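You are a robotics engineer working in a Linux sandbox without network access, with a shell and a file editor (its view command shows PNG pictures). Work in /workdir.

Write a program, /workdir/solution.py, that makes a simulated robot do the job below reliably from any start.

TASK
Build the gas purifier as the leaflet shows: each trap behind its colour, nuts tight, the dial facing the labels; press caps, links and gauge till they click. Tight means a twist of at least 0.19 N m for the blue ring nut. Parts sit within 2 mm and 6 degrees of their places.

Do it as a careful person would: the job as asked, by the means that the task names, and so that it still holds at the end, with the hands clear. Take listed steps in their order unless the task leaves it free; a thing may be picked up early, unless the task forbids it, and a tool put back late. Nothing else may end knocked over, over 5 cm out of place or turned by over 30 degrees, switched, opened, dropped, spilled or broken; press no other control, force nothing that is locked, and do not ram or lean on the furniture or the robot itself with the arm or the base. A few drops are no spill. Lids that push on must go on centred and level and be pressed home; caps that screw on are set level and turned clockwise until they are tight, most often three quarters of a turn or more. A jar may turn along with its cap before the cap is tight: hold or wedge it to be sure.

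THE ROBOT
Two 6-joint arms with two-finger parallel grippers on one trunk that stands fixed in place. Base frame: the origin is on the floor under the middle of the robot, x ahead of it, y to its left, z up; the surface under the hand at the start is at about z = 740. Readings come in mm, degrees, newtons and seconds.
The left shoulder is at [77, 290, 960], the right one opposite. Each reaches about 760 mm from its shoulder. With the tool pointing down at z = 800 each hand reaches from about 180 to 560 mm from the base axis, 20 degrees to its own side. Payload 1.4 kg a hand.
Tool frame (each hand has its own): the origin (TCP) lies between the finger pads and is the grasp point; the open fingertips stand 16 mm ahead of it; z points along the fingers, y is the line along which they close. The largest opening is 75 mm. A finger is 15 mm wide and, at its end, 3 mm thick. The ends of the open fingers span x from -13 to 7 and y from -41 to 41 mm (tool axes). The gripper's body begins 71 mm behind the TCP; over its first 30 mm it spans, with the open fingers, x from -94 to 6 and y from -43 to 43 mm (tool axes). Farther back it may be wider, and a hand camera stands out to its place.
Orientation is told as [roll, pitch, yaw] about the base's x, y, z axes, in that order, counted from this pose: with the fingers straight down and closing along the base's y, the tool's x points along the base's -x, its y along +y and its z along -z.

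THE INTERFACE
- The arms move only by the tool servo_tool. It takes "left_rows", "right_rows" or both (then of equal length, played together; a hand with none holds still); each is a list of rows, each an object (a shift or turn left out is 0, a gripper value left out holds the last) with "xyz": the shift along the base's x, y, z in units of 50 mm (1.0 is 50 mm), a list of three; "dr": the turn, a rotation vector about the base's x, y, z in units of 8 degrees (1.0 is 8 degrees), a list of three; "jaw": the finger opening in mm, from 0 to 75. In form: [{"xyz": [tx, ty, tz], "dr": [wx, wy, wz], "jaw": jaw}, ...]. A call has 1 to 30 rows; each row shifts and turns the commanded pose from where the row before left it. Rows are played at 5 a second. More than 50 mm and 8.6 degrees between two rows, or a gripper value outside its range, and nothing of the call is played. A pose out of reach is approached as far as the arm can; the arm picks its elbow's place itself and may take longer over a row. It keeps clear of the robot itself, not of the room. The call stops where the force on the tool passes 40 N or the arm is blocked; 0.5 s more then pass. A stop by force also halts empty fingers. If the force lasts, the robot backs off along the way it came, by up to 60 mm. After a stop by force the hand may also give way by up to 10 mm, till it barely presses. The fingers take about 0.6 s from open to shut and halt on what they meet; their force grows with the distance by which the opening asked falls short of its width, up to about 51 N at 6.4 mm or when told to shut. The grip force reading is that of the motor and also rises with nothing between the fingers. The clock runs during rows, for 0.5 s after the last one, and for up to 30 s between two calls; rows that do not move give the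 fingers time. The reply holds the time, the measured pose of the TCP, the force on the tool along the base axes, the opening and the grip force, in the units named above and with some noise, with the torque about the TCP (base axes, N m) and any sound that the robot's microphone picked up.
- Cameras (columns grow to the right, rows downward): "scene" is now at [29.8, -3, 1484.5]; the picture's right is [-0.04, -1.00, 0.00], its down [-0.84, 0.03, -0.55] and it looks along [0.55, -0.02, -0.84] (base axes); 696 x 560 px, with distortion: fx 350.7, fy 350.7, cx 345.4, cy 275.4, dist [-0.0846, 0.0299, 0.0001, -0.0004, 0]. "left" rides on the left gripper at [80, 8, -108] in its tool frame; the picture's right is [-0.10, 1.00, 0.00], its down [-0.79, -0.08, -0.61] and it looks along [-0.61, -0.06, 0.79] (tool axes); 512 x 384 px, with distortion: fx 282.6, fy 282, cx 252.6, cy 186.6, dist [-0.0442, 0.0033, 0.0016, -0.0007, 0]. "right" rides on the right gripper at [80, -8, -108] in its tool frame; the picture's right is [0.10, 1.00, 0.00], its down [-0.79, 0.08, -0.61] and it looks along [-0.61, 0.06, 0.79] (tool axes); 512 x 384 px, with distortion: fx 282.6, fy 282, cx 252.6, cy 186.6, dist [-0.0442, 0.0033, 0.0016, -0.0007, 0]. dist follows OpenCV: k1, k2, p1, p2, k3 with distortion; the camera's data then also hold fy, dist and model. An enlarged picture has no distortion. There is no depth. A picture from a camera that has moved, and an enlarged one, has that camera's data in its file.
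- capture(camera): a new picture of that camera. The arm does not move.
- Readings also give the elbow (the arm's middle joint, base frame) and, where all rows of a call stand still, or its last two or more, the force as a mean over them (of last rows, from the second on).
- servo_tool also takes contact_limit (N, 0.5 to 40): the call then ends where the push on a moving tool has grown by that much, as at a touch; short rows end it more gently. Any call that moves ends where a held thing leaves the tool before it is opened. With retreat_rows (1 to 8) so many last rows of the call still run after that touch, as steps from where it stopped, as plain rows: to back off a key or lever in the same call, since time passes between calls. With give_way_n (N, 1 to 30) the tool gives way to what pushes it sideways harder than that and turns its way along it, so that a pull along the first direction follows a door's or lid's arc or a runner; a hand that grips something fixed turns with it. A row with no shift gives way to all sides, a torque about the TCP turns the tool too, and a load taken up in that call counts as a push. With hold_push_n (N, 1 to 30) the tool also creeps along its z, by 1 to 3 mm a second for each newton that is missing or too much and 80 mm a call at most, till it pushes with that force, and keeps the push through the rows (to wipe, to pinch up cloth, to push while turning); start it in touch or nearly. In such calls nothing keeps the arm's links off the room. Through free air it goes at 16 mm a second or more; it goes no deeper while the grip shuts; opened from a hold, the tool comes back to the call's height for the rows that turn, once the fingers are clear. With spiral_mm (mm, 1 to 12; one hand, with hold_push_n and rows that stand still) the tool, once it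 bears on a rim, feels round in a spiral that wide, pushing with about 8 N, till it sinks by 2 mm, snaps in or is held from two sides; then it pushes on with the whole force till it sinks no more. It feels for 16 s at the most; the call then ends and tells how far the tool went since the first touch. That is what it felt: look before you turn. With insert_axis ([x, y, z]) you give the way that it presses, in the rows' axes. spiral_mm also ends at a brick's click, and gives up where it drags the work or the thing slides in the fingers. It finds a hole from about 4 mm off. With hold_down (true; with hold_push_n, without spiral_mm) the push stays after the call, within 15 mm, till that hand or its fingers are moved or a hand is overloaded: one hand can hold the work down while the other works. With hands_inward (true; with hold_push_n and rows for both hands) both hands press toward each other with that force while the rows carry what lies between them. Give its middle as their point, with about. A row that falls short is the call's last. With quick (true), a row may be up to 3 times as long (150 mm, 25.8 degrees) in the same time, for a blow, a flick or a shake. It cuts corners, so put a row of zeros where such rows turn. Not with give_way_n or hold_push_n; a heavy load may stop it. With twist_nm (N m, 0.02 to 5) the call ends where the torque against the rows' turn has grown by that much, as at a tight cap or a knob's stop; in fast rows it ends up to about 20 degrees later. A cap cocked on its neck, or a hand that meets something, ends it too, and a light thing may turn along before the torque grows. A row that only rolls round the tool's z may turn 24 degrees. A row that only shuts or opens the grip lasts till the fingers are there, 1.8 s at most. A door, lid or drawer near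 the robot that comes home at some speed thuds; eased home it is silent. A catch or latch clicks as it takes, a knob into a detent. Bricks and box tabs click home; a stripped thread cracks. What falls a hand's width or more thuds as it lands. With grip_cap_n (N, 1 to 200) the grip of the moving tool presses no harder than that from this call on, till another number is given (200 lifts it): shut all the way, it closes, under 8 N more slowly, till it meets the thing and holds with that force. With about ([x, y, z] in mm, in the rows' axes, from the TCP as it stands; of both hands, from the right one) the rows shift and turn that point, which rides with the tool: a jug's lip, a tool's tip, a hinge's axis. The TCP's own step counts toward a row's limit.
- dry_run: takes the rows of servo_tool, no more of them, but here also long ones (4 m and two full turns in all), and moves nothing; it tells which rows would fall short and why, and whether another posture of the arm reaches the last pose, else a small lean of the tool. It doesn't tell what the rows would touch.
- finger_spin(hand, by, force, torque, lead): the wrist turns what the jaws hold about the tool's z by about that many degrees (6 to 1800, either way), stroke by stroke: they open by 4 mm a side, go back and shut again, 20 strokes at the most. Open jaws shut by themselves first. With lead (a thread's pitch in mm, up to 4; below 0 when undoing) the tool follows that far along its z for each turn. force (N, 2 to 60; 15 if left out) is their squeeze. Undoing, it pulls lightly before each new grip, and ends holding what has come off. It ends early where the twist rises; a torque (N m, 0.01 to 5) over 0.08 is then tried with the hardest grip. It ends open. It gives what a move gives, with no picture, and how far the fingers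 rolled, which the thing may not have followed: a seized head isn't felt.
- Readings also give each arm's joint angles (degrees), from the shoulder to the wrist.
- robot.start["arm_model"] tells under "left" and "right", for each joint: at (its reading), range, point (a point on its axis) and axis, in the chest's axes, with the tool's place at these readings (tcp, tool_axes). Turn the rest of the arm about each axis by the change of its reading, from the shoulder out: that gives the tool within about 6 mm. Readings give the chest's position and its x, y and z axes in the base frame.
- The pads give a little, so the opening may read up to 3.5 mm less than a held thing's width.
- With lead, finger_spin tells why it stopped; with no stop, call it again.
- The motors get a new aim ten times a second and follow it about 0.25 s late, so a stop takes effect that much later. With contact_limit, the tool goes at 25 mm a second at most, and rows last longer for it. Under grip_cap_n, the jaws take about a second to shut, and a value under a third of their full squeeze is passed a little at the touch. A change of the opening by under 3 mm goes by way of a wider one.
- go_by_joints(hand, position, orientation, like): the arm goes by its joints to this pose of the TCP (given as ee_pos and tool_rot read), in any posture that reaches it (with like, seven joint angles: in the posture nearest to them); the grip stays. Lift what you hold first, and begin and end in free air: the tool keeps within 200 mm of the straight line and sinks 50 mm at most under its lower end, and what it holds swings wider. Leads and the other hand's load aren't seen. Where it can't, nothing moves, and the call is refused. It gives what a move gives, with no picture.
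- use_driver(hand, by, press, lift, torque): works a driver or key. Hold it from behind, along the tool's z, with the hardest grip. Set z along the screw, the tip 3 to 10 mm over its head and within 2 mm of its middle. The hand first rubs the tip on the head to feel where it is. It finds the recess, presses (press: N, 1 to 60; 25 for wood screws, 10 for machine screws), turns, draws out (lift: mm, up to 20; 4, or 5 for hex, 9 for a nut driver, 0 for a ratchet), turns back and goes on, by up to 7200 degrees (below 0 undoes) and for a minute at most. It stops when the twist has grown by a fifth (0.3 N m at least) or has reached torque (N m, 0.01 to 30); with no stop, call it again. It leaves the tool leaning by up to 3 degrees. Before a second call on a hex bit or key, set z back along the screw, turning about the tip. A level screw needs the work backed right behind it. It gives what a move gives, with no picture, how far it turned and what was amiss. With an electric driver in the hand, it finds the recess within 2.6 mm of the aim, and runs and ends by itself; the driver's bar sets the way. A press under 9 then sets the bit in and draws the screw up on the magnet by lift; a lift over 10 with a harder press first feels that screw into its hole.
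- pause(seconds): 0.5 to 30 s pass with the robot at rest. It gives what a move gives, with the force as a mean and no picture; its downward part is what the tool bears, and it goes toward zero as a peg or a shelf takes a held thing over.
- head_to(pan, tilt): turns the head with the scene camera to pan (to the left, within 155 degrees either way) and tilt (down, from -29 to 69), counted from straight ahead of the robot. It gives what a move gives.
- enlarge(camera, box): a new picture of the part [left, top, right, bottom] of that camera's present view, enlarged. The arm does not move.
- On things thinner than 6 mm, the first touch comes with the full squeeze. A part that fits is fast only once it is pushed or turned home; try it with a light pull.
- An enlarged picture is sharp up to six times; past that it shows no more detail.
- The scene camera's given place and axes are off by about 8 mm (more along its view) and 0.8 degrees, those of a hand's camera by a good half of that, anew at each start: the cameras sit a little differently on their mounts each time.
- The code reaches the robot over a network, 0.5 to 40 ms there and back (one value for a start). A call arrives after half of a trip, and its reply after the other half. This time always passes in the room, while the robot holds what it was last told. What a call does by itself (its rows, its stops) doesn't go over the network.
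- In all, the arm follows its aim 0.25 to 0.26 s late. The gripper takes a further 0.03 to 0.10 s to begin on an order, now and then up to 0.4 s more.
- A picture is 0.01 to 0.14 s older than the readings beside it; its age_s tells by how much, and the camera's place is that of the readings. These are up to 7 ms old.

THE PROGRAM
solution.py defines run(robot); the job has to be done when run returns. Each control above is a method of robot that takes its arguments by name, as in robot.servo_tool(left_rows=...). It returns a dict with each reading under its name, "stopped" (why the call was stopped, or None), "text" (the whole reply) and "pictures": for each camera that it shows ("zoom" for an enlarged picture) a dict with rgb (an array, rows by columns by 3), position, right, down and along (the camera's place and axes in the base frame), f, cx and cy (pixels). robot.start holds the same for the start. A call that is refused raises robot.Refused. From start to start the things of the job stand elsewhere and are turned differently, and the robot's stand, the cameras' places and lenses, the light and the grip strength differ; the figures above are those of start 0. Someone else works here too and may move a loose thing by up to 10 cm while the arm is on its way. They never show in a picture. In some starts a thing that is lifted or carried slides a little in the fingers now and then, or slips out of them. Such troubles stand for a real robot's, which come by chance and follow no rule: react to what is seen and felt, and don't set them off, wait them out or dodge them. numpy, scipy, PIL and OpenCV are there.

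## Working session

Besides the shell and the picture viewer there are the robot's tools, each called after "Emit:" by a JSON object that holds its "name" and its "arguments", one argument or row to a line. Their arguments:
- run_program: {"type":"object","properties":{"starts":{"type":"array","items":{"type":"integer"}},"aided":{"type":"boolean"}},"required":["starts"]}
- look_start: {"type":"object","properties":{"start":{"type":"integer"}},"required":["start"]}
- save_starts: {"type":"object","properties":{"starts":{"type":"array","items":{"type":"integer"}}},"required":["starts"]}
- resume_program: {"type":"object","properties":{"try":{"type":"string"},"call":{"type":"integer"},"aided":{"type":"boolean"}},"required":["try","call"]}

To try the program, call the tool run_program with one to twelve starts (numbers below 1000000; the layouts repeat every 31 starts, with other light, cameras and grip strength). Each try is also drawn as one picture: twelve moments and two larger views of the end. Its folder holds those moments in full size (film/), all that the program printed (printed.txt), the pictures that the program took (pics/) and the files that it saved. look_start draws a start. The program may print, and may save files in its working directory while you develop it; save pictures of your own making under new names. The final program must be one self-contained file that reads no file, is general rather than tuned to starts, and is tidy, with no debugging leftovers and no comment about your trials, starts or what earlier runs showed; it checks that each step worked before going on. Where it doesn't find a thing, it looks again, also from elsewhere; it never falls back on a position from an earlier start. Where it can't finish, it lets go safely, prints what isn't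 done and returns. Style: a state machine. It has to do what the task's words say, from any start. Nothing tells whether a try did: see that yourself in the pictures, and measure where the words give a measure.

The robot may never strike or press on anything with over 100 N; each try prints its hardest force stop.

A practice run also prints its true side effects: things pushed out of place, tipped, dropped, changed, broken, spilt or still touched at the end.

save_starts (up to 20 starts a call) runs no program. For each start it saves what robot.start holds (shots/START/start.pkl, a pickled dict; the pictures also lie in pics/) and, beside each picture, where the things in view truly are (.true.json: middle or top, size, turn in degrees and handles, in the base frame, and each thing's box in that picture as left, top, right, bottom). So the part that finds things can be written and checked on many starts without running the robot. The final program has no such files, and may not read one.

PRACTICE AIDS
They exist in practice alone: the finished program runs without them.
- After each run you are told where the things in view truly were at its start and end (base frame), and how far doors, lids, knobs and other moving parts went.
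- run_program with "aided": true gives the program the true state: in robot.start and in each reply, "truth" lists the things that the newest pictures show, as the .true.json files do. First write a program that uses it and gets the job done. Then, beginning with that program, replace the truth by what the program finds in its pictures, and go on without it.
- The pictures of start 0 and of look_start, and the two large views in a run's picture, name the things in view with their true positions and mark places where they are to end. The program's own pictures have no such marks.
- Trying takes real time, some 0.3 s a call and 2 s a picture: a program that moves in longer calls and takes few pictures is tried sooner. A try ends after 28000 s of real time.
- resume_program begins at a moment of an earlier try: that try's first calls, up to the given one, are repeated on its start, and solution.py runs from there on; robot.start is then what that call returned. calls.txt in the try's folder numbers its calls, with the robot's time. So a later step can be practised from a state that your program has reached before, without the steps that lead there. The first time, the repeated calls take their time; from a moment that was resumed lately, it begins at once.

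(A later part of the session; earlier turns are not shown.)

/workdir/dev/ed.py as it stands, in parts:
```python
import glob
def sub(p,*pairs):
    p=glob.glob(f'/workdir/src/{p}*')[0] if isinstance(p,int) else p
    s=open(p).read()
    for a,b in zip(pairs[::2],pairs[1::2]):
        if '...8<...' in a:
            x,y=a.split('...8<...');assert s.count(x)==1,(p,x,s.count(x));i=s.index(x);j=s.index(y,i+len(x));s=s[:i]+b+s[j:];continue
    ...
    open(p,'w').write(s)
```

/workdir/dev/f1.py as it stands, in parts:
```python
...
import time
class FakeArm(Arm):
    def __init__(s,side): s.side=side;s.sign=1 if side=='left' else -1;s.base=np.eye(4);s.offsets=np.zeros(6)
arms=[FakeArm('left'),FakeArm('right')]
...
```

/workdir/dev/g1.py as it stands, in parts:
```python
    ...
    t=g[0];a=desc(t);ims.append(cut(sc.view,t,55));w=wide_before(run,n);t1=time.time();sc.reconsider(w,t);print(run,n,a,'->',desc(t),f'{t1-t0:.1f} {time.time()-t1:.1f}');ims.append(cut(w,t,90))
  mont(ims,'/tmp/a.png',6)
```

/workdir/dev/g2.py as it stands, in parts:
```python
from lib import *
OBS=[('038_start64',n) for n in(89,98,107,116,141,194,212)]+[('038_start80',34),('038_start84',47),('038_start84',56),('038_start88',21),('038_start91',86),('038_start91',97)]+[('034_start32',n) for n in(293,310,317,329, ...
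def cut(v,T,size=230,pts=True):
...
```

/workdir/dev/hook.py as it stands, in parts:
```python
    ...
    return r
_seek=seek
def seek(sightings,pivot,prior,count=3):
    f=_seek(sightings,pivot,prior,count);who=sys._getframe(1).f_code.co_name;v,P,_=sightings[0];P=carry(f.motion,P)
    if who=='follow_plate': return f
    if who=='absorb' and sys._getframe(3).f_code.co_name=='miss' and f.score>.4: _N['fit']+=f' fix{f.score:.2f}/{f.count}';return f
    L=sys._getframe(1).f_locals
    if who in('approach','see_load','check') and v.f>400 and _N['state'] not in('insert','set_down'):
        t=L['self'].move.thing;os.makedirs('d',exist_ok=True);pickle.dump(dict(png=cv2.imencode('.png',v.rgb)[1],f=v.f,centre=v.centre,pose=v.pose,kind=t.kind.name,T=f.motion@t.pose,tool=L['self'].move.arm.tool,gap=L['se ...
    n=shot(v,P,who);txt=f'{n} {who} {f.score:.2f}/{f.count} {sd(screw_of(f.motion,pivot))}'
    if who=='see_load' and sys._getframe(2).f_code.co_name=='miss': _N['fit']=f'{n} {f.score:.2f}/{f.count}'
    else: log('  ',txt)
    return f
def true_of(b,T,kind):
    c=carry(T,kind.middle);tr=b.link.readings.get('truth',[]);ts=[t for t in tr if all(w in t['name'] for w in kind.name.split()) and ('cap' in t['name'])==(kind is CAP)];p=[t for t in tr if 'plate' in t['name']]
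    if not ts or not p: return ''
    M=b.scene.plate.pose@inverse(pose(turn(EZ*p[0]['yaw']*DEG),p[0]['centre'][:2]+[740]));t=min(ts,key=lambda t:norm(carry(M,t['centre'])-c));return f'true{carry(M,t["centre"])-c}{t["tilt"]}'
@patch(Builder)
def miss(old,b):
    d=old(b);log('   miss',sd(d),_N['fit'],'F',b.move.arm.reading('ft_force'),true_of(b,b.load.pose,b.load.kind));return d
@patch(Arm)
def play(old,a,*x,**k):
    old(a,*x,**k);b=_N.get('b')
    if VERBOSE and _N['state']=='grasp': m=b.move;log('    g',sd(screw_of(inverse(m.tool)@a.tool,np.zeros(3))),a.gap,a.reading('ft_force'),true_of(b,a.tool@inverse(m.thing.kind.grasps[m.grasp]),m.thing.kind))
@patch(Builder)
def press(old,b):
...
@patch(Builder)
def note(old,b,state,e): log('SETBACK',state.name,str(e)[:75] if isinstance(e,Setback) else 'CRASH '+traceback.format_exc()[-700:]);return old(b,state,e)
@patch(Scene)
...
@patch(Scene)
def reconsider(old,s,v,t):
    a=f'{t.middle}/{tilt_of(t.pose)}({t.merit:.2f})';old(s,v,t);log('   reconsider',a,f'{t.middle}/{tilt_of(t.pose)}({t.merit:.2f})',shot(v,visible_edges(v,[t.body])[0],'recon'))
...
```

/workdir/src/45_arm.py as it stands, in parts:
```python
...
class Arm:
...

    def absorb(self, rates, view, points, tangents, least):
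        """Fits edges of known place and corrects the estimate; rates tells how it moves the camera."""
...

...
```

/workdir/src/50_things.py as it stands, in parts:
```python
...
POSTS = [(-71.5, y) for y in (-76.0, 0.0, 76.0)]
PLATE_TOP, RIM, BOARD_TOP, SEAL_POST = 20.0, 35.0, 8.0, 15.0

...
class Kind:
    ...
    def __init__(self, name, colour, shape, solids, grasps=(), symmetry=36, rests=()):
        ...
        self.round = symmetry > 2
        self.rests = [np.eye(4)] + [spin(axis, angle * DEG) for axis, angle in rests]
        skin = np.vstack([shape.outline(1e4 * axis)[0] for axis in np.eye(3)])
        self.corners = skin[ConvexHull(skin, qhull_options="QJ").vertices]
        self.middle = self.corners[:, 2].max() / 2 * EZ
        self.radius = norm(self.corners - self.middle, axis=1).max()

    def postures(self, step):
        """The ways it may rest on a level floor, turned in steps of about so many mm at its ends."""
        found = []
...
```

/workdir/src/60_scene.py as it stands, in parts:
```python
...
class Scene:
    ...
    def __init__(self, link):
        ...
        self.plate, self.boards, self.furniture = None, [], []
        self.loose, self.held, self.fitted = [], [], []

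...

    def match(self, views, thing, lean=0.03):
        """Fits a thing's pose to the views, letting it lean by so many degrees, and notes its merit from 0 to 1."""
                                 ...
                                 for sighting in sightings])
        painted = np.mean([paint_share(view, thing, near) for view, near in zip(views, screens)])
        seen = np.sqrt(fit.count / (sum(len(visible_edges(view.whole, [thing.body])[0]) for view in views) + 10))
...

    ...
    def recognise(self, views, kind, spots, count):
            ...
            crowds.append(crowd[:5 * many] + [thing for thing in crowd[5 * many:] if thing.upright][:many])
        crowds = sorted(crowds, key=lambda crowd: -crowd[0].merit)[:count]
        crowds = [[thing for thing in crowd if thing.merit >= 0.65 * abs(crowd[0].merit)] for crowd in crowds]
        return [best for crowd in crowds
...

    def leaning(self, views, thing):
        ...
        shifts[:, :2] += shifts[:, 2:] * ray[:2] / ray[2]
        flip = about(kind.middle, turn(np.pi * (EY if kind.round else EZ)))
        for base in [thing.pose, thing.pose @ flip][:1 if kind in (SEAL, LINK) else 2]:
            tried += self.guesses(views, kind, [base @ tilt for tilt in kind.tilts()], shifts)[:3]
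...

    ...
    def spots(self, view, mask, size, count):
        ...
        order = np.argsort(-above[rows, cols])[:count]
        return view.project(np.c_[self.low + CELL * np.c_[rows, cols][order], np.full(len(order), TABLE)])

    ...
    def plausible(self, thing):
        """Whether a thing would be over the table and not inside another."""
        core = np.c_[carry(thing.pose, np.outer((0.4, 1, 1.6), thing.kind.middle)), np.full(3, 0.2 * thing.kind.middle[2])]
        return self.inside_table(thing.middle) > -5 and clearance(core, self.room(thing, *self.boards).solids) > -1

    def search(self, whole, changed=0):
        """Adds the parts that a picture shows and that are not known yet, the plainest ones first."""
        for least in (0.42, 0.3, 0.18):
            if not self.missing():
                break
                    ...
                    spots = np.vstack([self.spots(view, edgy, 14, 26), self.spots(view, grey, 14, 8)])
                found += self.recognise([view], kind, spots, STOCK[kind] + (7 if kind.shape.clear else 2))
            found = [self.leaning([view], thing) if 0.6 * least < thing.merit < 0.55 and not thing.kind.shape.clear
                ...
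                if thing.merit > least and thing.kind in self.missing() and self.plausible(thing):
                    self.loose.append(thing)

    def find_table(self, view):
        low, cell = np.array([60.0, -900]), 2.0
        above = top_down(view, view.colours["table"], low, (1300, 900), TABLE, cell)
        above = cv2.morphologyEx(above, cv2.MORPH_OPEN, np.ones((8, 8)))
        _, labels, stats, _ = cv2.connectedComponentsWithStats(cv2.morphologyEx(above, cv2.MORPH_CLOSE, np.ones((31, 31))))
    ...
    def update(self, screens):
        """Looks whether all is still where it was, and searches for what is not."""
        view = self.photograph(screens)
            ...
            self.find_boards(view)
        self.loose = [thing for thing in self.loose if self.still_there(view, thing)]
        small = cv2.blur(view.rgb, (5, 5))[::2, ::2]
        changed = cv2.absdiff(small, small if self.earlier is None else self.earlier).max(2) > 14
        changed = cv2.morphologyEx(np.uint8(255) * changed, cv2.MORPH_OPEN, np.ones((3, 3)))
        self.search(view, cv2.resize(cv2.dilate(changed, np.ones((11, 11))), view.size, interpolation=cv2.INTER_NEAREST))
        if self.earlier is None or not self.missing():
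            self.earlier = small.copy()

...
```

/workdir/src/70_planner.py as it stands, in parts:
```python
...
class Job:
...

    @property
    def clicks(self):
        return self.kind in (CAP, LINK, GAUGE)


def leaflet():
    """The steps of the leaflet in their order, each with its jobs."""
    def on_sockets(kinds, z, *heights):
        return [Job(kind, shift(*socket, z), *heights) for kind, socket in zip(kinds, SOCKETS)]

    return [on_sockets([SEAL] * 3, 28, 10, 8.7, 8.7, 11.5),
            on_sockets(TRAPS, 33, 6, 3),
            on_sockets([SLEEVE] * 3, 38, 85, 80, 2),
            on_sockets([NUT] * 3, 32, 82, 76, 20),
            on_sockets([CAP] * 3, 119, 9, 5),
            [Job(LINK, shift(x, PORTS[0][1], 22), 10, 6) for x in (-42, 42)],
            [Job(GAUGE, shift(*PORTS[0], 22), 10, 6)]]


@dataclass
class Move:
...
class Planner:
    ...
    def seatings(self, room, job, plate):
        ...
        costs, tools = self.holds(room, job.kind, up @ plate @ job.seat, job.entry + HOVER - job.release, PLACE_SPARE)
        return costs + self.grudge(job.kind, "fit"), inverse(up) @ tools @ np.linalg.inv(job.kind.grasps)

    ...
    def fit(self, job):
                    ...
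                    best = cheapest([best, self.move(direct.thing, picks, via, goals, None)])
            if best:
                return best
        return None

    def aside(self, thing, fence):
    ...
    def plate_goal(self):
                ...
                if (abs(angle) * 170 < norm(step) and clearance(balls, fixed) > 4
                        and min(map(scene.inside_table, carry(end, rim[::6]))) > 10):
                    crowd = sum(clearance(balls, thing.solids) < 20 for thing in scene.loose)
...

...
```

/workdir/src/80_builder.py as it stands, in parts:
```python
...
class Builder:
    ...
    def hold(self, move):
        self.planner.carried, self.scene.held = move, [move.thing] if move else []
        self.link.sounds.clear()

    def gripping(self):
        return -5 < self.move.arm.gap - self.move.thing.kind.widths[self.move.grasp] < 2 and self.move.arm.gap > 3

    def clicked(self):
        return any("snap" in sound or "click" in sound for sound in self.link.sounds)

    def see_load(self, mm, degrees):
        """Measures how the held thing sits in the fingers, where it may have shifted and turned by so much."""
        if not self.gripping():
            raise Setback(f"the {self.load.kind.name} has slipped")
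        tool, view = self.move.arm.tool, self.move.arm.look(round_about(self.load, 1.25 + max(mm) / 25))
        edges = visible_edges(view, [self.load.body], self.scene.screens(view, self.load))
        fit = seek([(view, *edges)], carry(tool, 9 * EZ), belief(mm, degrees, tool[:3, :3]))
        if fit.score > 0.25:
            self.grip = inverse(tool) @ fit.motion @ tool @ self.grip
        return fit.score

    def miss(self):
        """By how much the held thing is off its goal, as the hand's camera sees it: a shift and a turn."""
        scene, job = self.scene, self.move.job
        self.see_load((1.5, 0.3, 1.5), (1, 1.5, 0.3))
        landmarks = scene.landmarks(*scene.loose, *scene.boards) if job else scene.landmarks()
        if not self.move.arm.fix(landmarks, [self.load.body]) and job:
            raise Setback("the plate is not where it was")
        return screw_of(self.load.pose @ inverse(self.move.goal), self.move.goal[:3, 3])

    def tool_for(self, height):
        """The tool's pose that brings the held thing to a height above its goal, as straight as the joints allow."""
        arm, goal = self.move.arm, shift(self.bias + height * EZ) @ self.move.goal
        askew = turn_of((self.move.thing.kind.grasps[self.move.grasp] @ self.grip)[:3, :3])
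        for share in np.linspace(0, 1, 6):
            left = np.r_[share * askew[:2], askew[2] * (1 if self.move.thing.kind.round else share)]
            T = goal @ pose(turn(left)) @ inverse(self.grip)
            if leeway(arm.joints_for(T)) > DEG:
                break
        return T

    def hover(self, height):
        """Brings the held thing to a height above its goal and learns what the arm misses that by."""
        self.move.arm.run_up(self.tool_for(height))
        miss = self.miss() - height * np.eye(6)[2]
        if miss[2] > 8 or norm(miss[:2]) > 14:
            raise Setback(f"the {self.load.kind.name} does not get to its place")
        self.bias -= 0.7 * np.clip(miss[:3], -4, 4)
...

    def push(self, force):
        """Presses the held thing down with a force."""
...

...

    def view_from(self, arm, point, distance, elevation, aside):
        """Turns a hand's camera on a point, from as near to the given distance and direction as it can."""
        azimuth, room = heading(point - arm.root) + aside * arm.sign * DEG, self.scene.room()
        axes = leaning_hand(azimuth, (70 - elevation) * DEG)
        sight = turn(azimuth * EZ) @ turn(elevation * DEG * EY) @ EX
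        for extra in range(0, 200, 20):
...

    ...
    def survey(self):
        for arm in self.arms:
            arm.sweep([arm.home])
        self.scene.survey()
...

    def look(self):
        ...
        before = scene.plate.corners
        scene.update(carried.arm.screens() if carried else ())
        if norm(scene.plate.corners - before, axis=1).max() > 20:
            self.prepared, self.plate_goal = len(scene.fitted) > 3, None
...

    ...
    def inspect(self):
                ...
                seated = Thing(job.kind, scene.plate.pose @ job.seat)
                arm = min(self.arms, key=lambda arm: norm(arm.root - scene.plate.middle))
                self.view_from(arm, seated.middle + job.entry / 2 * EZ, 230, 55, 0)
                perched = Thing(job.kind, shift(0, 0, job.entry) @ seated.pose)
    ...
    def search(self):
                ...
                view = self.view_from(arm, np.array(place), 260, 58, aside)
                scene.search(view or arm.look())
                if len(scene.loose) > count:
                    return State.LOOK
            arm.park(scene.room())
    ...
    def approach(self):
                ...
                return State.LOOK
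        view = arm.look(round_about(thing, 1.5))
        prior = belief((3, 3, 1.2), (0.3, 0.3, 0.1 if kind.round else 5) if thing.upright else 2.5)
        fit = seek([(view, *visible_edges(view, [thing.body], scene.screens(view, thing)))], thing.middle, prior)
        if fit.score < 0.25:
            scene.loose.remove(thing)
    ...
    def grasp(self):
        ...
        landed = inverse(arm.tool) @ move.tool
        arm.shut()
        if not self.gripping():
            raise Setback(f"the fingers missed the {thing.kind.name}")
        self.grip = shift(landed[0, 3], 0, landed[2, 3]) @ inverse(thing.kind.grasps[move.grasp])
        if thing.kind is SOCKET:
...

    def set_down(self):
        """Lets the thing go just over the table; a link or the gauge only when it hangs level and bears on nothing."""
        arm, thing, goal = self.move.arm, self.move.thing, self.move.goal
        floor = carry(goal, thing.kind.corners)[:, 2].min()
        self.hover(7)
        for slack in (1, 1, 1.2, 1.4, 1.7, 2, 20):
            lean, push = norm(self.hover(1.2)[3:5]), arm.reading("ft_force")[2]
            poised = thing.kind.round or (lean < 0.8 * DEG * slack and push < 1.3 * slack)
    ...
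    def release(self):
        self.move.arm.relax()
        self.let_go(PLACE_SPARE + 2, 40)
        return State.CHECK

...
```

```bash
cd /workdir && rm -rf /tmp/src_bak_2240 && cp -r src /tmp/src_bak_2240 && cat > /tmp/e1.py <<'E'
from ed import sub
sub(50,'''        self.rests = [np.eye(4)] + [spin(axis, angle * DEG) for axis, angle in rests]
''','''        self.rests = [np.eye(4)] + [spin(axis, angle * DEG) for axis, angle in rests]
        rolls = [spin(EZ, angle * DEG) for angle in range(360)] if self.round else self.turns
        self.ups = np.array([(rest @ roll)[2, :3] for rest in self.rests for roll in rolls])
''','''        self.radius = norm(self.corners - self.middle, axis=1).max()
''','''        self.radius = norm(self.corners - self.middle, axis=1).max()
        self.girth = norm(self.corners[:, :2], axis=1).max()
        self.core = np.outer((0.4, 1, 1.6), self.middle)
''','''    @property
    def likelihood(self):...8<...    @property
    def body''','''    @property
    def righting(self):
        """The turn that would bring it to its nearest rest on a level floor."""
        return swing(self.pose[:3, :3] @ self.kind.ups[(self.kind.ups @ self.pose[2, :3]).argmax()], EZ)

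    @property
    def lean(self):
        return norm(turn_of(self.righting))

    @property
    def likelihood(self):
        """Things mostly stand upright, less often lie, and seldom lean far."""
        return (1.0 if self.pose[2, 2] > 0.9 else 0.87) - 0.06 * (self.lean > 3 * DEG) - 0.3 * self.lean ** 2

    @property
    def reversed(self):
        """Its pose when it is turned end for end, or back to front."""
        return self.pose @ about(self.kind.middle, turn(np.pi * (EY if self.kind.round else EZ)))

''','''PLATE_TOP, RIM, BOARD_TOP''','''DIAL, HAND_EYE = 41.8 * EZ, np.array([80.0, 0, -108])
PLATE_TOP, RIM, BOARD_TOP''','''    case = shift(0, 0, 42) @ spin(EX, np.pi / 2)...8<...    shape.paint("black", [(12''','''    case, needle = shift(DIAL) @ spin(EX, np.pi / 2), shift(DIAL - 12.2 * EY) @ spin(EY, 46 * DEG)
    shape.turned([(18.4, -10.9), (19.8, -9.4), (20.05, 8.1), (20, 11.9), (17.65, 12)], [(19.8, -9.4, 8)],
                 [(18.4, 0, -10.9, 8), (19.75, 0, -9.3, 11.9)], case)
    for side in (-0.4, 0.4):
        shape.line(*carry(needle, [(side, 0, 1), (side, 0, -14)]), 1.2)
''','''    ways = [(np.eye(4), 23, 6)]...8<...    return Kind("gauge"''','''    ways = [(np.eye(4), 23, 6, 0)]
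    ways += [(spin(EY, lean * DEG) @ spin(EZ, np.pi / 2), 40, 0, 0.2 + abs(lean) / 25) for lean in range(-30, 31, 15)]
    grasps = []
    for (closing, width, rise, cost), half, pitch in product(ways, (0, np.pi), PITCHES):
        T = pinch(DIAL + rise * np.cos(pitch) * EZ, (0, 0, 9), pitch, spin(EZ, half) @ closing)
        blind = shape.hides(shape.points[shape.points[:, 2] < 1], carry(T, HAND_EYE)).all()
        grasps.append((T, width, cost + blind * (0.4 if rise else 1.2)))
''')
sub(45,'''    def absorb(''','''    def sees(self, tools, points):
        """The share of the points that lie in the camera's view at each tool pose."""
        local = carry_all(np.linalg.inv(tools @ self.mount), points)
        return (np.abs(local[..., :2]) < (0.88, 0.65) * local[..., 2:]).all(-1).mean(-1)

    def absorb(''','''        """Makes sure that the big joints...8<...    def follow''','''        """Makes sure that the wrist has got to its place: what holds the arm back shows in no force."""
        for rest in (0, 1):
            self.play((), rest=rest)
            if norm(np.subtract(*chain(self.sign, [self.q, q])[1][:, 3])) < 18:
                return
        raise Setback(f"the {self.side} arm is held back")

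''')
sub(60,'''def paint_share(...8<...class Scene''','''''','''    def inside_table(self, point):...8<...    def floor''','''    def inside_table(self, points):
        """How far points lie inside the table's edge."""
        inward = unit(self.outline.mean(0) - (self.outline + np.roll(self.outline, 1, 0)) / 2)
        return (points @ inward.T - np.sum(self.outline * inward, 1)).min(-1)

''','''    def match(''','''    def paint_share(self, view, thing, screens):
        """The share of a thing's visible surface that has its colour, less that of the colour all round it."""
        shares = []
        for colour, points in thing.kind.shape.paints.items():
            points = carry(thing.pose, points)
            points = points[view.shows(points)]
            for shape, T in [thing.body, *screens, *view.screens]:
                points = points[~shape.hides(carry(inverse(T), points), carry(inverse(T), view.eye))]
            cols, rows = view.project(points).round().astype(int).T
            shares += [view.colours[colour][rows, cols]] * bool(len(points))
        if not shares:
            return 0.5
        share = np.average([np.mean(seen) for seen in shares], weights=[min(len(seen), 8) for seen in shares])
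        grown = view.project(thing.corners + 4 * unit(thing.corners - thing.middle))
        hull = cv2.convexHull(grown.astype(np.float32))[:, 0]
        halo = view.on_level(np.vstack([np.linspace(a, b, int(norm(b - a) / 2) + 1, endpoint=False)
                                        for a, b in zip(hull, np.roll(hull, 1, 0))]), TABLE)
        cols, rows = view.project(halo[view.shows(halo) & (self.inside_table(halo) > 6)]).round().astype(int).T
        spill = 1.5 * view.colours[thing.kind.colour][rows, cols].sum()
        spill += 4 * (thing.kind is GAUGE) * view.colours["copper"][rows, cols].sum()
        return share * (1 - (not thing.kind.shape.clear) * spill / len(halo))

    def match(''','[paint_share(view','[self.paint_share(view','''        flip = about(kind.middle, turn(np.pi * (EY if kind.round else EZ)))
        for base in [thing.pose, thing.pose @ flip][''','''        for base in [thing.pose, thing.reversed][''','''    def spots(self...8<...        above = cv2.GaussianBlur''','''    def spots(self, view, mask, size, count, brink=False):
        """The places where a mask is densest over the table or its brink, on the scale of so many mm."""
        low, high = self.low - 60, (REACH, self.high[1] + 60)
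        above = top_down(view, mask, low, high, TABLE, CELL)
        inside = self.inside_table(np.insert(low + CELL * np.stack(np.indices(above.shape), -1), 2, TABLE, -1))
        above[((inside > 9) == brink) | (inside < -36)] = 0
        for T, half_x, half_y, *_ in self.furniture:
            foot = (rectangle(*T[:2, 3], half_x + 9, half_y + 9, TABLE)[:, :2] - low) / CELL
            cv2.fillConvexPoly(above, foot[:, ::-1].astype(np.int32), 0)
''','np.c_[self.low + CELL * np.c_[rows','np.c_[low + CELL * np.c_[rows','''        core = np.c_[carry(thing.pose, np.outer((0.4, 1, 1.6), thing.kind.middle)), np.full(3, 0.2 * thing.kind.middle[2])]
''','''        core = np.insert(carry(thing.pose, thing.kind.core), 3, 0.2 * thing.kind.middle[2], 1)
''','''    def search(self, whole''','''    def hints(self, view, kind, thorough):
        """The spots of a picture where a part of a kind may be."""
        if kind.shape.clear:
            edgy = cv2.resize(cv2.inRange(norm(view.field, axis=2), 0.12, 9), view.size)
            grey = (view.colours["clear"] > view.colours["black"]) * view.free
            for board in self.boards:
                cover(grey, view, board.corners, 0)
            return np.vstack([self.spots(view, edgy, 14, 26), self.spots(view, grey, 14, 8),
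                              self.spots(view, edgy, 14, 6 * thorough, True)])
        coloured = view.colours[kind.colour] * view.free
        spots = [self.spots(view, coloured, 8, 2 * STOCK[kind] + 6), self.spots(view, coloured, 8, 4 * thorough, True)]
        if kind is GAUGE and thorough:
            spots.append(self.spots(view, view.colours["copper"] * view.free, 5, 3))
        return np.vstack(spots)

    def search(self, whole''','''                spots = self.spots(view, view.colours[kind.colour] * view.free...8<...                found += self.recognise''','''                spots = self.hints(view, kind, least < 0.4)
''','''        self.loose.append(thing)
        thing.pose = min((best''','''        self.loose.append(thing)
        if best.lean < 7 * DEG and not np.ptp(self.floor(best.corners)):
            best.pose = about(best.middle, best.righting) @ best.pose
        if abs((self.settled(self.view, best) - best.pose)[2, 3]) < 5:
            best.pose = self.settled(self.view, best)
        thing.pose = min((best''')
sub(70,'''        return costs + self.grudge(job.kind, "fit"), inverse''','''        marks, hovering = carry(plate, PLATE.shape.points[::12]), shift(0, 0, job.entry - job.release) @ tools
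        costs += [2 * np.maximum(1 - arm.sees(T, marks) / 0.2, 0) for arm, T in zip(self.arms, hovering)]
        return costs + self.grudge(job.kind, "fit"), inverse''','''    def free_places(...8<...    def move(''','''    def free_places(self, kind, posture, solids, each):
        """Poses in which a thing can be set down with room round it, near the middle and near each arm."""
        scene, core = self.scene, carry(posture, kind.core)
        spots = grid(480, 20) + (400, 0, TABLE)
        cores = spots[:, None] + (core - core[1]) * (1, 1, 0)
        cores = cores[(scene.inside_table(cores).min(1) > kind.girth + 30) & (spots[:, 0] < 680)]
        rim = scene.floor((cores[:, :, None] + grid(kind.girth + 6, kind.girth + 6)).reshape(-1, 3)).reshape(len(cores), -1)
        cores[..., 2] = rim[:, :1]
        room = clearance(np.insert(cores + 15 * EZ, 3, kind.girth, 2), solids)
        good = (np.ptp(rim, axis=1) == 0) & (room > 14)
        spots, cramped = cores[good, 1], 4 * (40 - room[good])
        poses = []
        for wish in [(400, 0), (400, 250), (400, -250), (400, 0)] * each * bool(len(spots)):
            spot = spots[np.argmin(norm(spots[:, :2] - wish, axis=1) + cramped)]
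            cramped = cramped + 500 * (norm(spots - spot, axis=1) < 70)
            poses.append(shift(spot - np.r_[core[1, :2], carry(posture, kind.corners)[:, 2].min()]) @ posture)
        return poses

    def stopovers(self, thing, rests, fence=(), each=2):
        """The costs of setting a thing down at free places with each arm and grasp, and its poses there."""
        kind, room, up = thing.kind, self.scene.room(thing), shift(0, 0, 1.5)
        postures = [spin(EZ, angle * DEG) @ rest for rest in rests
                    for angle in range(0, 1 if kind.round and abs(rest[2, 2]) > 0.99 else 360, 45)]
        poses = [T for posture in postures
                 for T in self.free_places(kind, posture, [*room.solids, *fence, *self.shunned], each)]
        costs, tools = map(np.array, zip(*(self.holds(room, kind, up @ T, 45, PICK_SPARE + 4) for T in poses or [up])))
        return costs, inverse(up) @ tools @ np.linalg.inv(kind.grasps)

''','''            if best:
                return best
        return None
''','''            if best and (best.thing.upright or ways > 1):
                break
        return best
''','min(map(scene.inside_table, carry(end, rim[::6]))) > 10','scene.inside_table(carry(end, rim)).min() > 10')
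sub(80,'''    def clicked(self):...8<...    def tool_for''','''    def clicked(self):
        """Whether the held thing has been heard to click home, and not to pop out since."""
        sounds = [sound for sound in self.link.sounds if any(word in sound for word in ("snap", "click", "pop"))]
        return bool(sounds) and "pop" not in sounds[-1]

    def see_load(self, first=False):
        """Measures how the held thing sits in the fingers; at first, the gauge's case may have rolled in them."""
        thing, tool = self.load, self.move.arm.tool
        if not self.gripping():
            raise Setback(f"the {thing.kind.name} has slipped")
        view = self.move.arm.look(round_about(thing, 1.45 if first else 1.3))
        guesses = [(0, (1.5, 0.3, 1.5), (1, 1.5, 0.3), 0)]
        if first:
            rolls = range(-24, 25, 6) if thing.kind is GAUGE else [0]
            guesses = [(roll, (2.5, 0.5, 2.5), (4, 4, 1.5), (roll / 100) ** 2) for roll in rolls]
            guesses.append((0, (5, 0.5, 6), (4, 15, 3), 0.07))
        found = []
        for roll, mm, degrees, handicap in guesses:
            guess = Thing(thing.kind, thing.pose @ about(DIAL, turn(roll * DEG * EY)))
            fit = self.scene.locate(view, guess, carry(tool, 9 * EZ), belief(mm, degrees, tool[:3, :3]))
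            found.append(((fit.score - 0.2 - handicap) * fit.count, fit.score, fit.motion @ guess.pose))
        _, score, T = max(found, key=lambda entry: entry[0])
        if score > 0.25:
            self.grip = inverse(tool) @ T
        return score > 0.25

    def find_goal(self):
        """Learns where the hand is from what its camera sees round the held thing's goal."""
        scene, arm, job = self.scene, self.move.arm, self.move.job
        on_plate = job and arm.sees(arm.tool, carry(scene.plate.pose, PLATE.shape.points)) > 0.15
        landmarks = scene.landmarks(*scene.loose, *scene.boards) if on_plate else scene.landmarks()
        if not arm.fix(landmarks, [self.load.body]) and on_plate:
            raise Setback("the plate is not where it was")

    def miss(self):
        """By how much the held thing is off its goal, as the hand's camera sees it: a shift and a turn."""
        self.see_load()
        self.find_goal()
        return screw_of(self.load.pose @ inverse(self.move.goal), self.move.goal[:3, 3])

''','''        scene.update(carried.arm.screens() if carried else ())
''','''        scene.update(carried.arm.screens() if carried else ())
''','''                scene.search(view or arm.look())
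                if len''','''                scene.search(view or arm.look())
                scene.loose[count:] = [thing for thing in scene.loose[count:] if scene.still_there(scene.view, thing)]
                if len''','''        if not thing.examined and not plain:...8<...        if fit.score < 0.25:''','''        doubtful, thing.examined = not (thing.examined or plain), True
        if doubtful:
            scene.reconsider(arm.look(round_about(thing, 2), 1.4), thing)
        view = arm.look(round_about(thing, 1.5))
        if doubtful and kind in (SLEEVE, *TRAPS):
            scene.find_flange(view, thing)
        if thing.merit > 0.2 and norm(screw_of(thing.pose @ inverse(before), thing.middle) / np.repeat([6, 8 * DEG], 3)) > 1:
            return State.LOOK
        tilt = 0.3 if thing.lean < 2 * DEG else 2.5
        prior = belief((3, 3, 1.2), (tilt, tilt, 5)) + kind.round * belief(1e3, (1e3, 1e3, 0.1), thing.pose[:3, :3])
        fit = scene.locate(view, thing, thing.middle, prior)
''','''        arm.shut()
        if not self.gripping():
''','''        arm.shut()
        arm.play((), rest=0 if self.gripping() else 3)
        if not self.gripping():
''','''        seen = self.see_load((2.5...8<...        if job:''','''        seen = self.see_load(first=True)
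        self.find_goal()
''','''    def set_down(self):...8<...        T = self.load.pose''','''    def set_down(self):
        """Sets the thing on the table and lets it go."""
        arm, thing, goal = self.move.arm, self.move.thing, self.move.goal
        self.hover(7)
        if not (self.touch_down() if thing.kind.round or goal[2, 2] < 0.9 else self.poise()):
            raise Setback(f"the {thing.kind.name} does not get down to the table")
''','''    def push(self, force):''','''    def altitude(self):
        """How far the held thing's lowest point is above where it will rest."""
        return self.load.corners[:, 2].min() - carry(self.move.goal, self.load.kind.corners)[:, 2].min()

    def touch_down(self):
        """Lowers the held thing till it bears on the table."""
        arm = self.move.arm
        for deeper in (9, 12, 16):
            arm.run_up(self.tool_for(7), deeper)
            self.miss()
            if self.altitude() < (8 if arm.reading("ft_force")[2] > 1.5 else 2):
                arm.relax()
                return True
        return False

    def poise(self):
        """Brings a thing that is to stand on its pins level and just over the table, so that it drops straight."""
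        for slack in (1, 1, 1.2, 1.4, 1.7, 2, 20):
            lean, push = norm(self.hover(1.2)[3:5]), self.move.arm.reading("ft_force")[2]
            if lean < 0.8 * DEG * slack and push < 1.3 * slack and self.altitude() < min(2.2 * slack, 5):
                return True
            self.bias[2] += 0.3 * np.clip(push - 1, 0, 5)
        return False

    def push(self, force):''','''        self.move.arm.relax()
        self.let_go(PLACE_SPARE + 2, 40)
''','''        if self.move.job.clicks:
            self.push(1.5)
            if not self.clicked():
                return State.PRESS
        else:
            self.move.arm.relax()
        self.let_go(PLACE_SPARE + 2, 40)
''','''        self.planner.carried, self.scene.held = move, [move.thing] if move else []
        self.link.sounds.clear()
''','''        self.planner.carried, self.scene.held = move, [move.thing] if move else []
        if move:
            self.link.sounds.clear()
''','''        view = arm.look(round_about(thing, 1.5))
        fit = seek([(view, *visible_edges(view, [thing.body], scene.screens(view, thing)))], move.goal[:3, 3],
                   belief((0.3, 0.3, 3), (3, 3, 0.1 if job.kind.round else 3)))
''','''        if job.clicks and not self.clicked():
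            scene.loose.append(thing)
            raise Setback(f"the {job.kind.name} has popped out")
        fit = scene.locate(arm.look(round_about(thing, 1.5)), thing, move.goal[:3, 3],
                           belief((0.3, 0.3, 3), (3, 3, 0.1 if job.kind.round else 3)))
''')
sub(60,'''    def reconsider(''','''    def locate(self, view, thing, pivot, prior):
        """Fits a thing that is about where it is thought to be."""
        return seek([(view, *visible_edges(view, [thing.body], self.screens(view, thing)))], pivot, prior)

    def find_flange(self, view, thing):
        """Turns a tube end for end if the picture shows its flange at the other end."""
        def support(T):
            points, tangents = visible_edges(view, [(thing.kind.shape, T)], self.screens(view, thing))
            fit = seek([(view, points, tangents)], thing.middle, belief((3, 3, 1.2), 2.5))
            rim = norm(carry(inverse(T), points)[:, :2], axis=1) > thing.kind.girth - 1
            flange = align([(view, points[rim], tangents[rim])], thing.middle, belief(1, 0.3), fit.motion, (2, 1))
            return fit.score + flange.score + 0.05 * T[2, 2]

        if support(thing.reversed) > support(thing.pose):
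            lean, thing.pose = thing.lean, thing.reversed
            if lean < 2 * DEG:
                thing.pose = about(thing.middle, thing.righting) @ thing.pose

    def reconsider(''','''        self.loose = [thing for thing in self.loose if self.still_there(view, thing)]
''','''        self.loose = [thing for thing in self.loose if self.still_there(view, thing)]
        if screens:
            return
''','''"""Looks whether all is still where it was, and searches for what is not."""''','''"""Looks whether all is still where it was and, if no arm screens the view, searches for what is not."""''')
E
PYTHONPATH=dev python3 /tmp/e1.py; grep -h "heard" runs/03[48]*/log.txt | sort | uniq -c
```

```text
      1   ! heard: pop
     37   ! heard: snap
      1   ! heard: thud
```

```bash
cd /workdir && cat > /tmp/e2.py <<'E'
from ed import sub
sub(80,'''            if not self.clicked():
                return State.PRESS
        else:''','''            if not self.clicked():
                raise Setback(f"the {self.load.kind.name} has popped out")
        else:''')
s=open('dev/hook.py').read()
a=s.index('_seek=seek');b=s.index('def true_of')
s=s[:a]+'''_seek=seek
def keep(v,b,T,who):
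    t=b.move.thing;os.makedirs('d',exist_ok=True);pickle.dump(dict(png=cv2.imencode('.png',v.rgb)[1],f=v.f,centre=v.centre,pose=v.pose,kind=t.kind.name,T=T,tool=b.move.arm.tool,gap=b.move.arm.gap,who=who),open(f'd/{_N["pic"]+1:03d}.pkl','wb'))
def seek(sightings,pivot,prior,count=3):
    f=_seek(sightings,pivot,prior,count);who=sys._getframe(1).f_code.co_name;v,P,_=sightings[0];P=carry(f.motion,P)
    if who in('follow_plate','support'): return f
    if who=='locate': who=sys._getframe(2).f_code.co_name
    if who=='see_load': _N['sight'].append((f,v));return f
    if who=='absorb' and sys._getframe(3).f_code.co_name=='find_goal' and f.score>.4: _N['fit']+=f' fix{f.score:.2f}/{f.count}';return f
    if who in('approach','check'): keep(v,_N['b'],f.motion@_N['b'].move.thing.pose,who)
    log('  ',f'{shot(v,P,who)} {who} {f.score:.2f}/{f.count} {sd(screw_of(f.motion,pivot))}')
    return f
@patch(Builder)
def see_load(old,b,first=False):
    _N['sight']=[];g=b.grip;r=old(b,first);f,v=max(_N['sight'],key=lambda s:s[0].score*s[0].count)
    if first: keep(v,b,b.load.pose,'see_load')
    _N['fit']=f'{shot(v,visible_edges(v,[b.load.body])[0],"load")} {f.score:.2f}/{f.count}'
    if first: log('   see_load',_N['fit'],sd(screw_of(b.grip@inverse(g),9*EZ)),true_of(b,b.load.pose,b.load.kind))
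    return r
@patch(Scene)
def find_flange(old,s,v,t):
    T=t.pose;old(s,v,t)
    if T is not t.pose: log('   FLIPPED',shot(v,visible_edges(v,[t.body])[0],'flip'))
'''+s[b:]
s=s.replace("str(e)[:75] if isinstance(e,Setback)","str(e)[:75]+f' gap{b.move.arm.gap if b.move else 0}' if isinstance(e,Setback)")
open('dev/hook.py','w').write(s)
E
PYTHONPATH=dev python3 /tmp/e2.py; ./mk; cd dev; cat > g6.py <<'E'
from g1 import *
ims=[]
for run,c in [('038_start83',380),('038_start77',300),('038_start77',15),('038_start89',284)]:
    b=head_at(run,c);sc=b.scene;sc.loose=[t for t in sc.loose if t.kind is not GAUGE];sc.held=[];t0=time.time();sc.update(())
    g=[t for t in sc.loose if t.kind is GAUGE];print(run,c,[desc(t) for t in g],[k.name for k in sc.missing()],round(time.time()-t0,1))
    ims+=[cut(sc.view,t,70) for t in g]
mont(ims,'/tmp/a.png',6)
for run,c in [('038_start88',114),('038_start86',116),('038_start85',90),('038_start77',160)]:
    b=snapshot(run,c);t0=time.time();b.planner.carried=None;b.scene.loose+=b.scene.held
    for t in list(b.scene.loose):
      if t.kind is SLEEVE:
        others=[o for o in b.scene.loose if o.kind is SLEEVE and o is not t];twin=copy(SLEEVE)
        for o in others:o.kind=twin
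        m=b.planner.fit(b.steps[2][0]);print(run,desc(t),m and (round(m.cost,1),m.arm.side,int(m.grasp),bool(m.job),m.goal[:3,3].round(),m.goal[2,2].round(1)),round(time.time()-t0,1))
        for o in others:o.kind=SLEEVE
E
python3 g6.py
```

```text
038_start83 380 [] ['gauge'] 8.9
038_start77 300 ['[ 400. -481.  771.] t0 h1 m0.48'] [] 4.5
038_start77 15 ['[ 400. -481.  771.] t0 h1 m0.48'] [] 20.8
038_start89 284 [] ['gauge'] 6.7
038_start88 [612. 280. 793.] t0 h90 m0.50 (np.float64(3.2), 'left', 13, True, array([593., 125., 778.]), np.float64(1.0)) 0.1
038_start88 [613. 432. 793.] t0 h90 m0.51 (np.float64(3.2), 'left', 13, True, array([593., 125., 778.]), np.float64(1.0)) 0.2
038_start88 [337. 376. 759.] t92 h83 m0.32 (np.float64(10.5), 'left', 25, False, array([ 360., -180.,  740.]), np.float64(1.0)) 1.4
038_start86 [489. 204. 785.] t0 h90 m0.56 (np.float64(11.9), 'left', 16, True, array([622.,  12., 778.]), np.float64(1.0)) 0.1
038_start86 [407. 318. 785.] t0 h90 m0.55 (np.float64(11.9), 'left', 16, True, array([622.,  12., 778.]), np.float64(1.0)) 0.2
038_start86 [552. 201. 785.] t0 h90 m0.53 (np.float64(12.2), 'left', 16, True, array([622.,  12., 778.]), np.float64(1.0)) 0.3
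038_start85 [418.  13. 785.] t0 h90 m0.67 (np.float64(4.8), 'left', 15, True, array([588.,  30., 778.]), np.float64(1.0)) 0.2
038_start85 [692.  13. 785.] t0 h90 m0.51 (np.float64(11.4), 'left', 18, False, array([440., 100., 740.]), np.float64(1.0)) 0.7
038_start85 [350. 337. 759.] t92 h-88 m0.33 (np.float64(9.2), 'left', 2, False, array([412., 112., 761.]), np.float64(-0.0)) 1.9
038_start77 [326.  48. 785.] t0 h90 m0.74 (np.float64(2.5), 'left', 11, True, array([492.,  79., 778.]), np.float64(1.0)) 0.2
038_start77 [261. 355. 785.] t0 h90 m0.57 (np.float64(3.0), 'left', 11, True, array([492.,  79., 778.]), np.float64(1.0)) 0.3
038_start77 [235. 223. 759.] t90 h81 m0.37 (np.float64(6.9), 'left', 18, False, array([ 340., -120.,  740.]), np.float64(1.0)) 1.6
```

```bash
cd /workdir/dev; cat > g7.py <<'E'
from g1 import *
ims=[]
for run,c in [('038_start83',380),('038_start89',284)]:
    b=head_at(run,c);sc=b.scene;sc.loose=[t for t in sc.loose if t.kind is not GAUGE];sc.held=[]
    old=Scene.recognise
    def rec(s,views,kind,spots,count):
        r=old(s,views,kind,spots,count);global last;last=(views[0],spots,r);return r
    Scene.recognise=rec;sc.update(());Scene.recognise=old;v,spots,r=last
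    print([(desc(t),round(sc.inside_table(t.middle)),sc.plausible(t)) for t in r])
    im=v.rgb.copy();im[v.free==0]//=2
    for s in spots: cv2.circle(im,tuple(map(int,s)),8,(255,0,0),2)
    cv2.polylines(im,[v.project(sc.outline).astype(np.int32)],True,(0,0,255),2)
    ims.append(cv2.resize(im,(1000,int(1000*im.shape[0]/im.shape[1])),interpolation=cv2.INTER_AREA))
cv2.imwrite('/tmp/a.jpg',np.vstack(ims)[...,::-1])
E
python3 g7.py
```

```text
[('[448.  56. 772.] t90 h141 m0.27', 206, np.False_), ('[446.  58. 772.] t90 h56 m0.26', 204, np.False_), ('[443. 140. 772.] t90 h167 m0.27', 200, np.False_)]
[('[ 637. -133.  771.] t90 h118 m0.25', 300, np.False_), ('[463. 354. 779.] t0 h-129 m0.07', 124, np.True_), ('[465. 287. 779.] t0 h-128 m0.10', 126, np.True_)]
```

View /tmp/a.jpg

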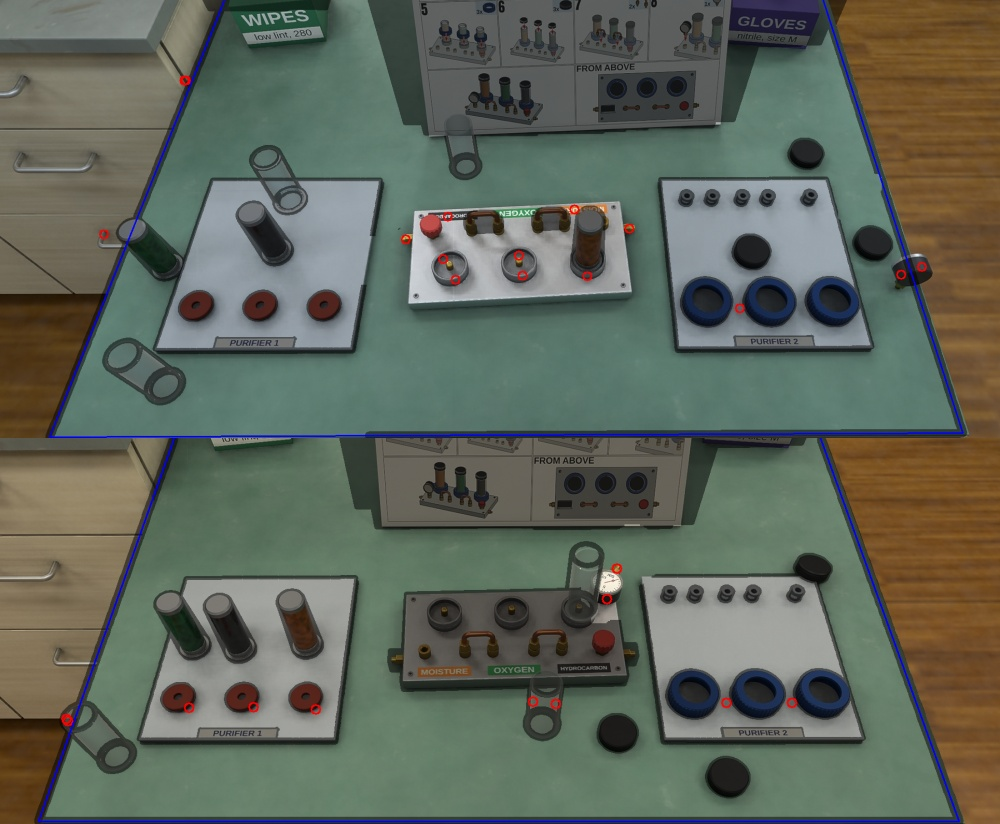

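```bash
cd /workdir && cat > /tmp/e3.py <<'E'
from ed import sub
sub(60,'''        crowds = sorted(crowds, key=lambda crowd: -crowd[0].merit)[:count]
''','''        crowds.sort(key=lambda crowd: -crowd[0].merit * (0.6 if kind in STOCK and not self.plausible(crowd[0]) else 1))
''','''abs(crowd[0].merit)] for crowd in crowds]''','''abs(crowd[0].merit)] for crowd in crowds[:count]]''',
'''        for least in (0.42, 0.3, 0.18):
''','''        found = []
        for least in (0.42, 0.3, 0.18):
''','''"""Adds the parts that a picture shows and that are not known yet, the plainest ones first."""''','''"""Adds the missing parts that a picture shows, the plainest ones first; returns what it only hints at."""''',
'''STOCK[kind] + (7 if kind.shape.clear else 2))''','''STOCK[kind] + (7 if kind.shape.clear else 2) + (least < 0.2))''',
'''                    self.loose.append(thing)

    def find_table''','''                    self.loose.append(thing)
        return best_of([thing for thing in found if thing.kind in self.missing() and thing not in self.loose], len(found))

    def find_table''','''        self.search(view, cv2.resize(cv2.dilate(changed, np.ones((11, 11))), view.size, interpolation=cv2.INTER_NEAREST))
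''','''        changed = cv2.resize(cv2.dilate(changed, np.ones((11, 11))), view.size, interpolation=cv2.INTER_NEAREST)
        self.suspects = self.search(view, changed)
''','''self.loose, self.held, self.fitted = [], [], []''','''self.loose, self.held, self.fitted, self.suspects = [], [], [], []''')
sub(80,'''        """Looks for missing parts with...8<...        for arm in self.arms:
            places''','''        """Looks for missing parts with the hands' cameras: where the head's picture hints at one, then all round."""
        scene, count = self.scene, len(self.scene.loose)
        wanted = [job.kind for job in self.pending()]
        for thing, aside in product([thing for thing in scene.suspects if thing.kind in wanted][:2], (-25, 25)):
            arm, thing = self.nearest_arm(thing.middle), copy(thing)
            scene.loose.append(thing)
            self.view_from(arm, thing.middle, 220, 68, aside)
            scene.reconsider(arm.look(round_about(thing, 2), 1.4), thing)
            if thing.merit > 0.22 and scene.plausible(thing):
                thing.examined = True
                return State.LOOK
            scene.loose.remove(thing)
        for arm in self.arms:
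            places'''[:-len('''        for arm in self.arms:
            places''')],'''                arm = min(self.arms, key=lambda arm: norm(arm.root - scene.plate.middle))
''','''                arm = self.nearest_arm(scene.plate.middle)
''','''    def view_from(''','''    def nearest_arm(self, point):
        return min(self.arms, key=lambda arm: norm(arm.root - point))

    def view_from(''','''        axes = leaning_hand(azimuth, (70 - elevation) * DEG)
''','''        self.arms[arm is self.arms[0]].park(room)
        axes = leaning_hand(azimuth, (70 - elevation) * DEG)
''','''                    return State.LOOK
            arm.park(scene.room())
''','''                    return State.LOOK
''')
E
PYTHONPATH=dev python3 /tmp/e3.py; grep -n -A26 "def search" src/80_builder.py; cd dev; python3 g7.py; time python3 f2.py
```

```text
341:    def search(self):
342-        """Looks for missing parts with the hands' cameras: where the head's picture hints at one, then all round."""
343-        scene, count = self.scene, len(self.scene.loose)
344-        wanted = [job.kind for job in self.pending()]
345-        for thing, aside in product([thing for thing in scene.suspects if thing.kind in wanted][:2], (-25, 25)):
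346-            arm, thing = self.nearest_arm(thing.middle), copy(thing)
347-            scene.loose.append(thing)
348-            self.view_from(arm, thing.middle, 220, 68, aside)
349-            scene.reconsider(arm.look(round_about(thing, 2), 1.4), thing)
350-            if thing.merit > 0.22 and scene.plausible(thing):
351-                thing.examined = True
352-                return State.LOOK
353-            scene.loose.remove(thing)
354-        for arm in self.arms:
355-            places = [scene.plate.middle + (x, 60 * arm.sign, 0) for x in (80, -60)]
356-            for place, aside in product(places + [(x, 380 * arm.sign, TABLE) for x in (450, 650)], (-30, 30)):
357-                view = self.view_from(arm, np.array(place), 260, 58, aside)
358-                scene.search(view or arm.look())
359-                scene.loose[count:] = [thing for thing in scene.loose[count:] if scene.still_there(scene.view, thing)]
360-                if len(scene.loose) > count:
361-                    return State.LOOK
362-        raise Setback("not found: " + ", ".join(kind.name for kind in scene.missing()))
363-
364-    def approach(self):
365-        """Brings the open hand over a thing and measures it from there."""
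366-        scene, move = self.scene, self.move
367-        arm, thing, kind = move.arm, move.thing, move.thing.kind
[('[ 429. -420.  771.] t0 h-176 m0.43', 24, np.False_), ('[448.  56. 772.] t90 h141 m0.27', 206, np.False_), ('[446.  58. 772.] t90 h56 m0.26', 204, np.False_)]
[('[ 637. -133.  771.] t90 h118 m0.25', 300, np.False_), ('[ 654. -146.  771.] t90 h69 m0.39', 317, np.True_), ('[463. 354. 779.] t0 h-129 m0.07', 124, np.True_)]multiprocessing.pool.RemoteTraceback: 
"""
Traceback (most recent call last):
  File "/workdir/dev/f2.py", line 5, in one
    sc,_,_=saved_scene(n,pics=False);pl=Planner(sc,arms);t0=time.process_time();out=f'{n} h{pl.hardship(sc.plate.pose,99):.1f}:'
                                                                                            ~~~~~~~~~~~^^^^^^^^^^^^^^^^^^
  File "/workdir/src/70_planner.py", line 242, in hardship
    worst = max(worst, self.seatings(room, job, plate)[0].min())
                       ~~~~~~~~~~~~~^^^^^^^^^^^^^^^^^^
  File "/workdir/src/70_planner.py", line 81, in seatings
    costs += [2 * np.maximum(1 - arm.sees(T, marks) / 0.2, 0) for arm, T in zip(self.arms, hovering)]
                                 ~~~~~~~~^^^^^^^^^^
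  File "/workdir/src/45_arm.py", line 126, in sees
    local = carry_all(np.linalg.inv(tools @ self.mount), points)
                                            ^^^^^^^^^^
AttributeError: 'FakeArm' object has no attribute 'mount'
"""

The above exception was the direct cause of the following exception:

Traceback (most recent call last):
  File "/workdir/dev/f2.py", line 27, in <module>
    for o in p.imap(one,[int(a) for a in sys.argv[1:]] or range(31)): print(o,flush=True)
             ~~~~~~^^^^^^^^^^^^^^^^^^^^^^^^^^^^^^^^^^^^^^^^^^^^^^^^^
AttributeError: 'FakeArm' object has no attribute 'mount'

real	0m0.523s
user	0m0.454s
sys	0m0.064s
```

```bash
cd /workdir/dev; head -12 f1.py; python3 - <<'E'
s=open('f1.py').read()
s=s.replace("class FakeArm(Arm):","class FakeArm(Arm):\n    mount=pose(Rotation.from_matrix(np.c_[(0,1,0),(-.79,0,-.61),(-.61,0,.79)]).as_matrix(),HAND_EYE)",1)
open('f1.py','w').write(s)
E
time python3 f2.py
```

```text
from lib import *
import time
class FakeArm(Arm):
    def __init__(s,side): s.side=side;s.sign=1 if side=='left' else -1;s.base=np.eye(4);s.offsets=np.zeros(6)
arms=[FakeArm('left'),FakeArm('right')]
def pitch_of(T): return np.arccos(-T[2,2])/DEG
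def report(P):
    plate=Thing(PLATE,P);done=[];out=[]
    def room(extra=()): return Room([slab(2000,2000,0,TABLE)],plate.solids+[s for t in done for s in t.solids]+list(extra))
    def job(kind,at,up,rise):
        s=''
        for a in arms:
0 h3.4: Elink 12s
1 h3.5: 10s
2 h3.7: sleL2>2_ sleL8>8(2) 14s
3 hinf: Acap DRAGl [-90.   0.   0.] h3.4 15s
4 h3.4: 11s
5 h3.3: sleL38>38(12) 10s
6 h3.5: greL20>18_ greL16>16(1) 13s
7 h3.5: sleL20>22_ sleR8>8(2) 13s
8 h3.4: 9s
9 h3.7: 12s
10 h3.8: linR1>0~ linL62>62(15) 15s
11 h3.5: sleL2>2_ sleR8>8(2) 13s
12 h3.5: 11s
13 h3.4: 10s
14 h3.4: 9s
15 h3.4: oraL18>20_ oraL8>8(0) sleL20>20_ sleL16>16(3) 15s
16 h3.6: 11s
17 h3.4: sleL44>44(12) 9s
18 h3.6: Alink Agauge DRAGr [-60.  30.   0.] h3.6 sleR74>74~ capR48>28_ URAKEcapR58>135~ capL24>24(3) linR18>5_ linR25>25(4) 16s
19 h3.4: 9s
20 h3.6: 9s
21 hinf: Aorange trap Alink Anut DRAGl [-60.  -0.   0.] h3.5 13s
22 h3.5: linL47>48~ 12s
23 h3.4: Elink sleL34>58~ sleL62>62~ 12s
24 hinf: Alink DRAGr [ -0.   -60.     0.26] h4.0 sleL49>49(14) nutL49>48(14) capR49>48(11) gauR46>46~ 17s
25 h3.4: sleL44>44(12) 9s
26 h3.4: Egauge sleL2>2_ 14s
27 h3.6: sleL49>48(14) sleL2>2_ capR42>54(15) 11s
28 h3.1: sleL2>2_ sleR8>8(2) 11s
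29 hinf: DRAGl [-60. -60.   0.] h3.6 linR24>37_ linR20>20(3) 19s
30 h3.5: 9s
real	3m9.607s
user	6m5.017s
sys	0m8.160s
```

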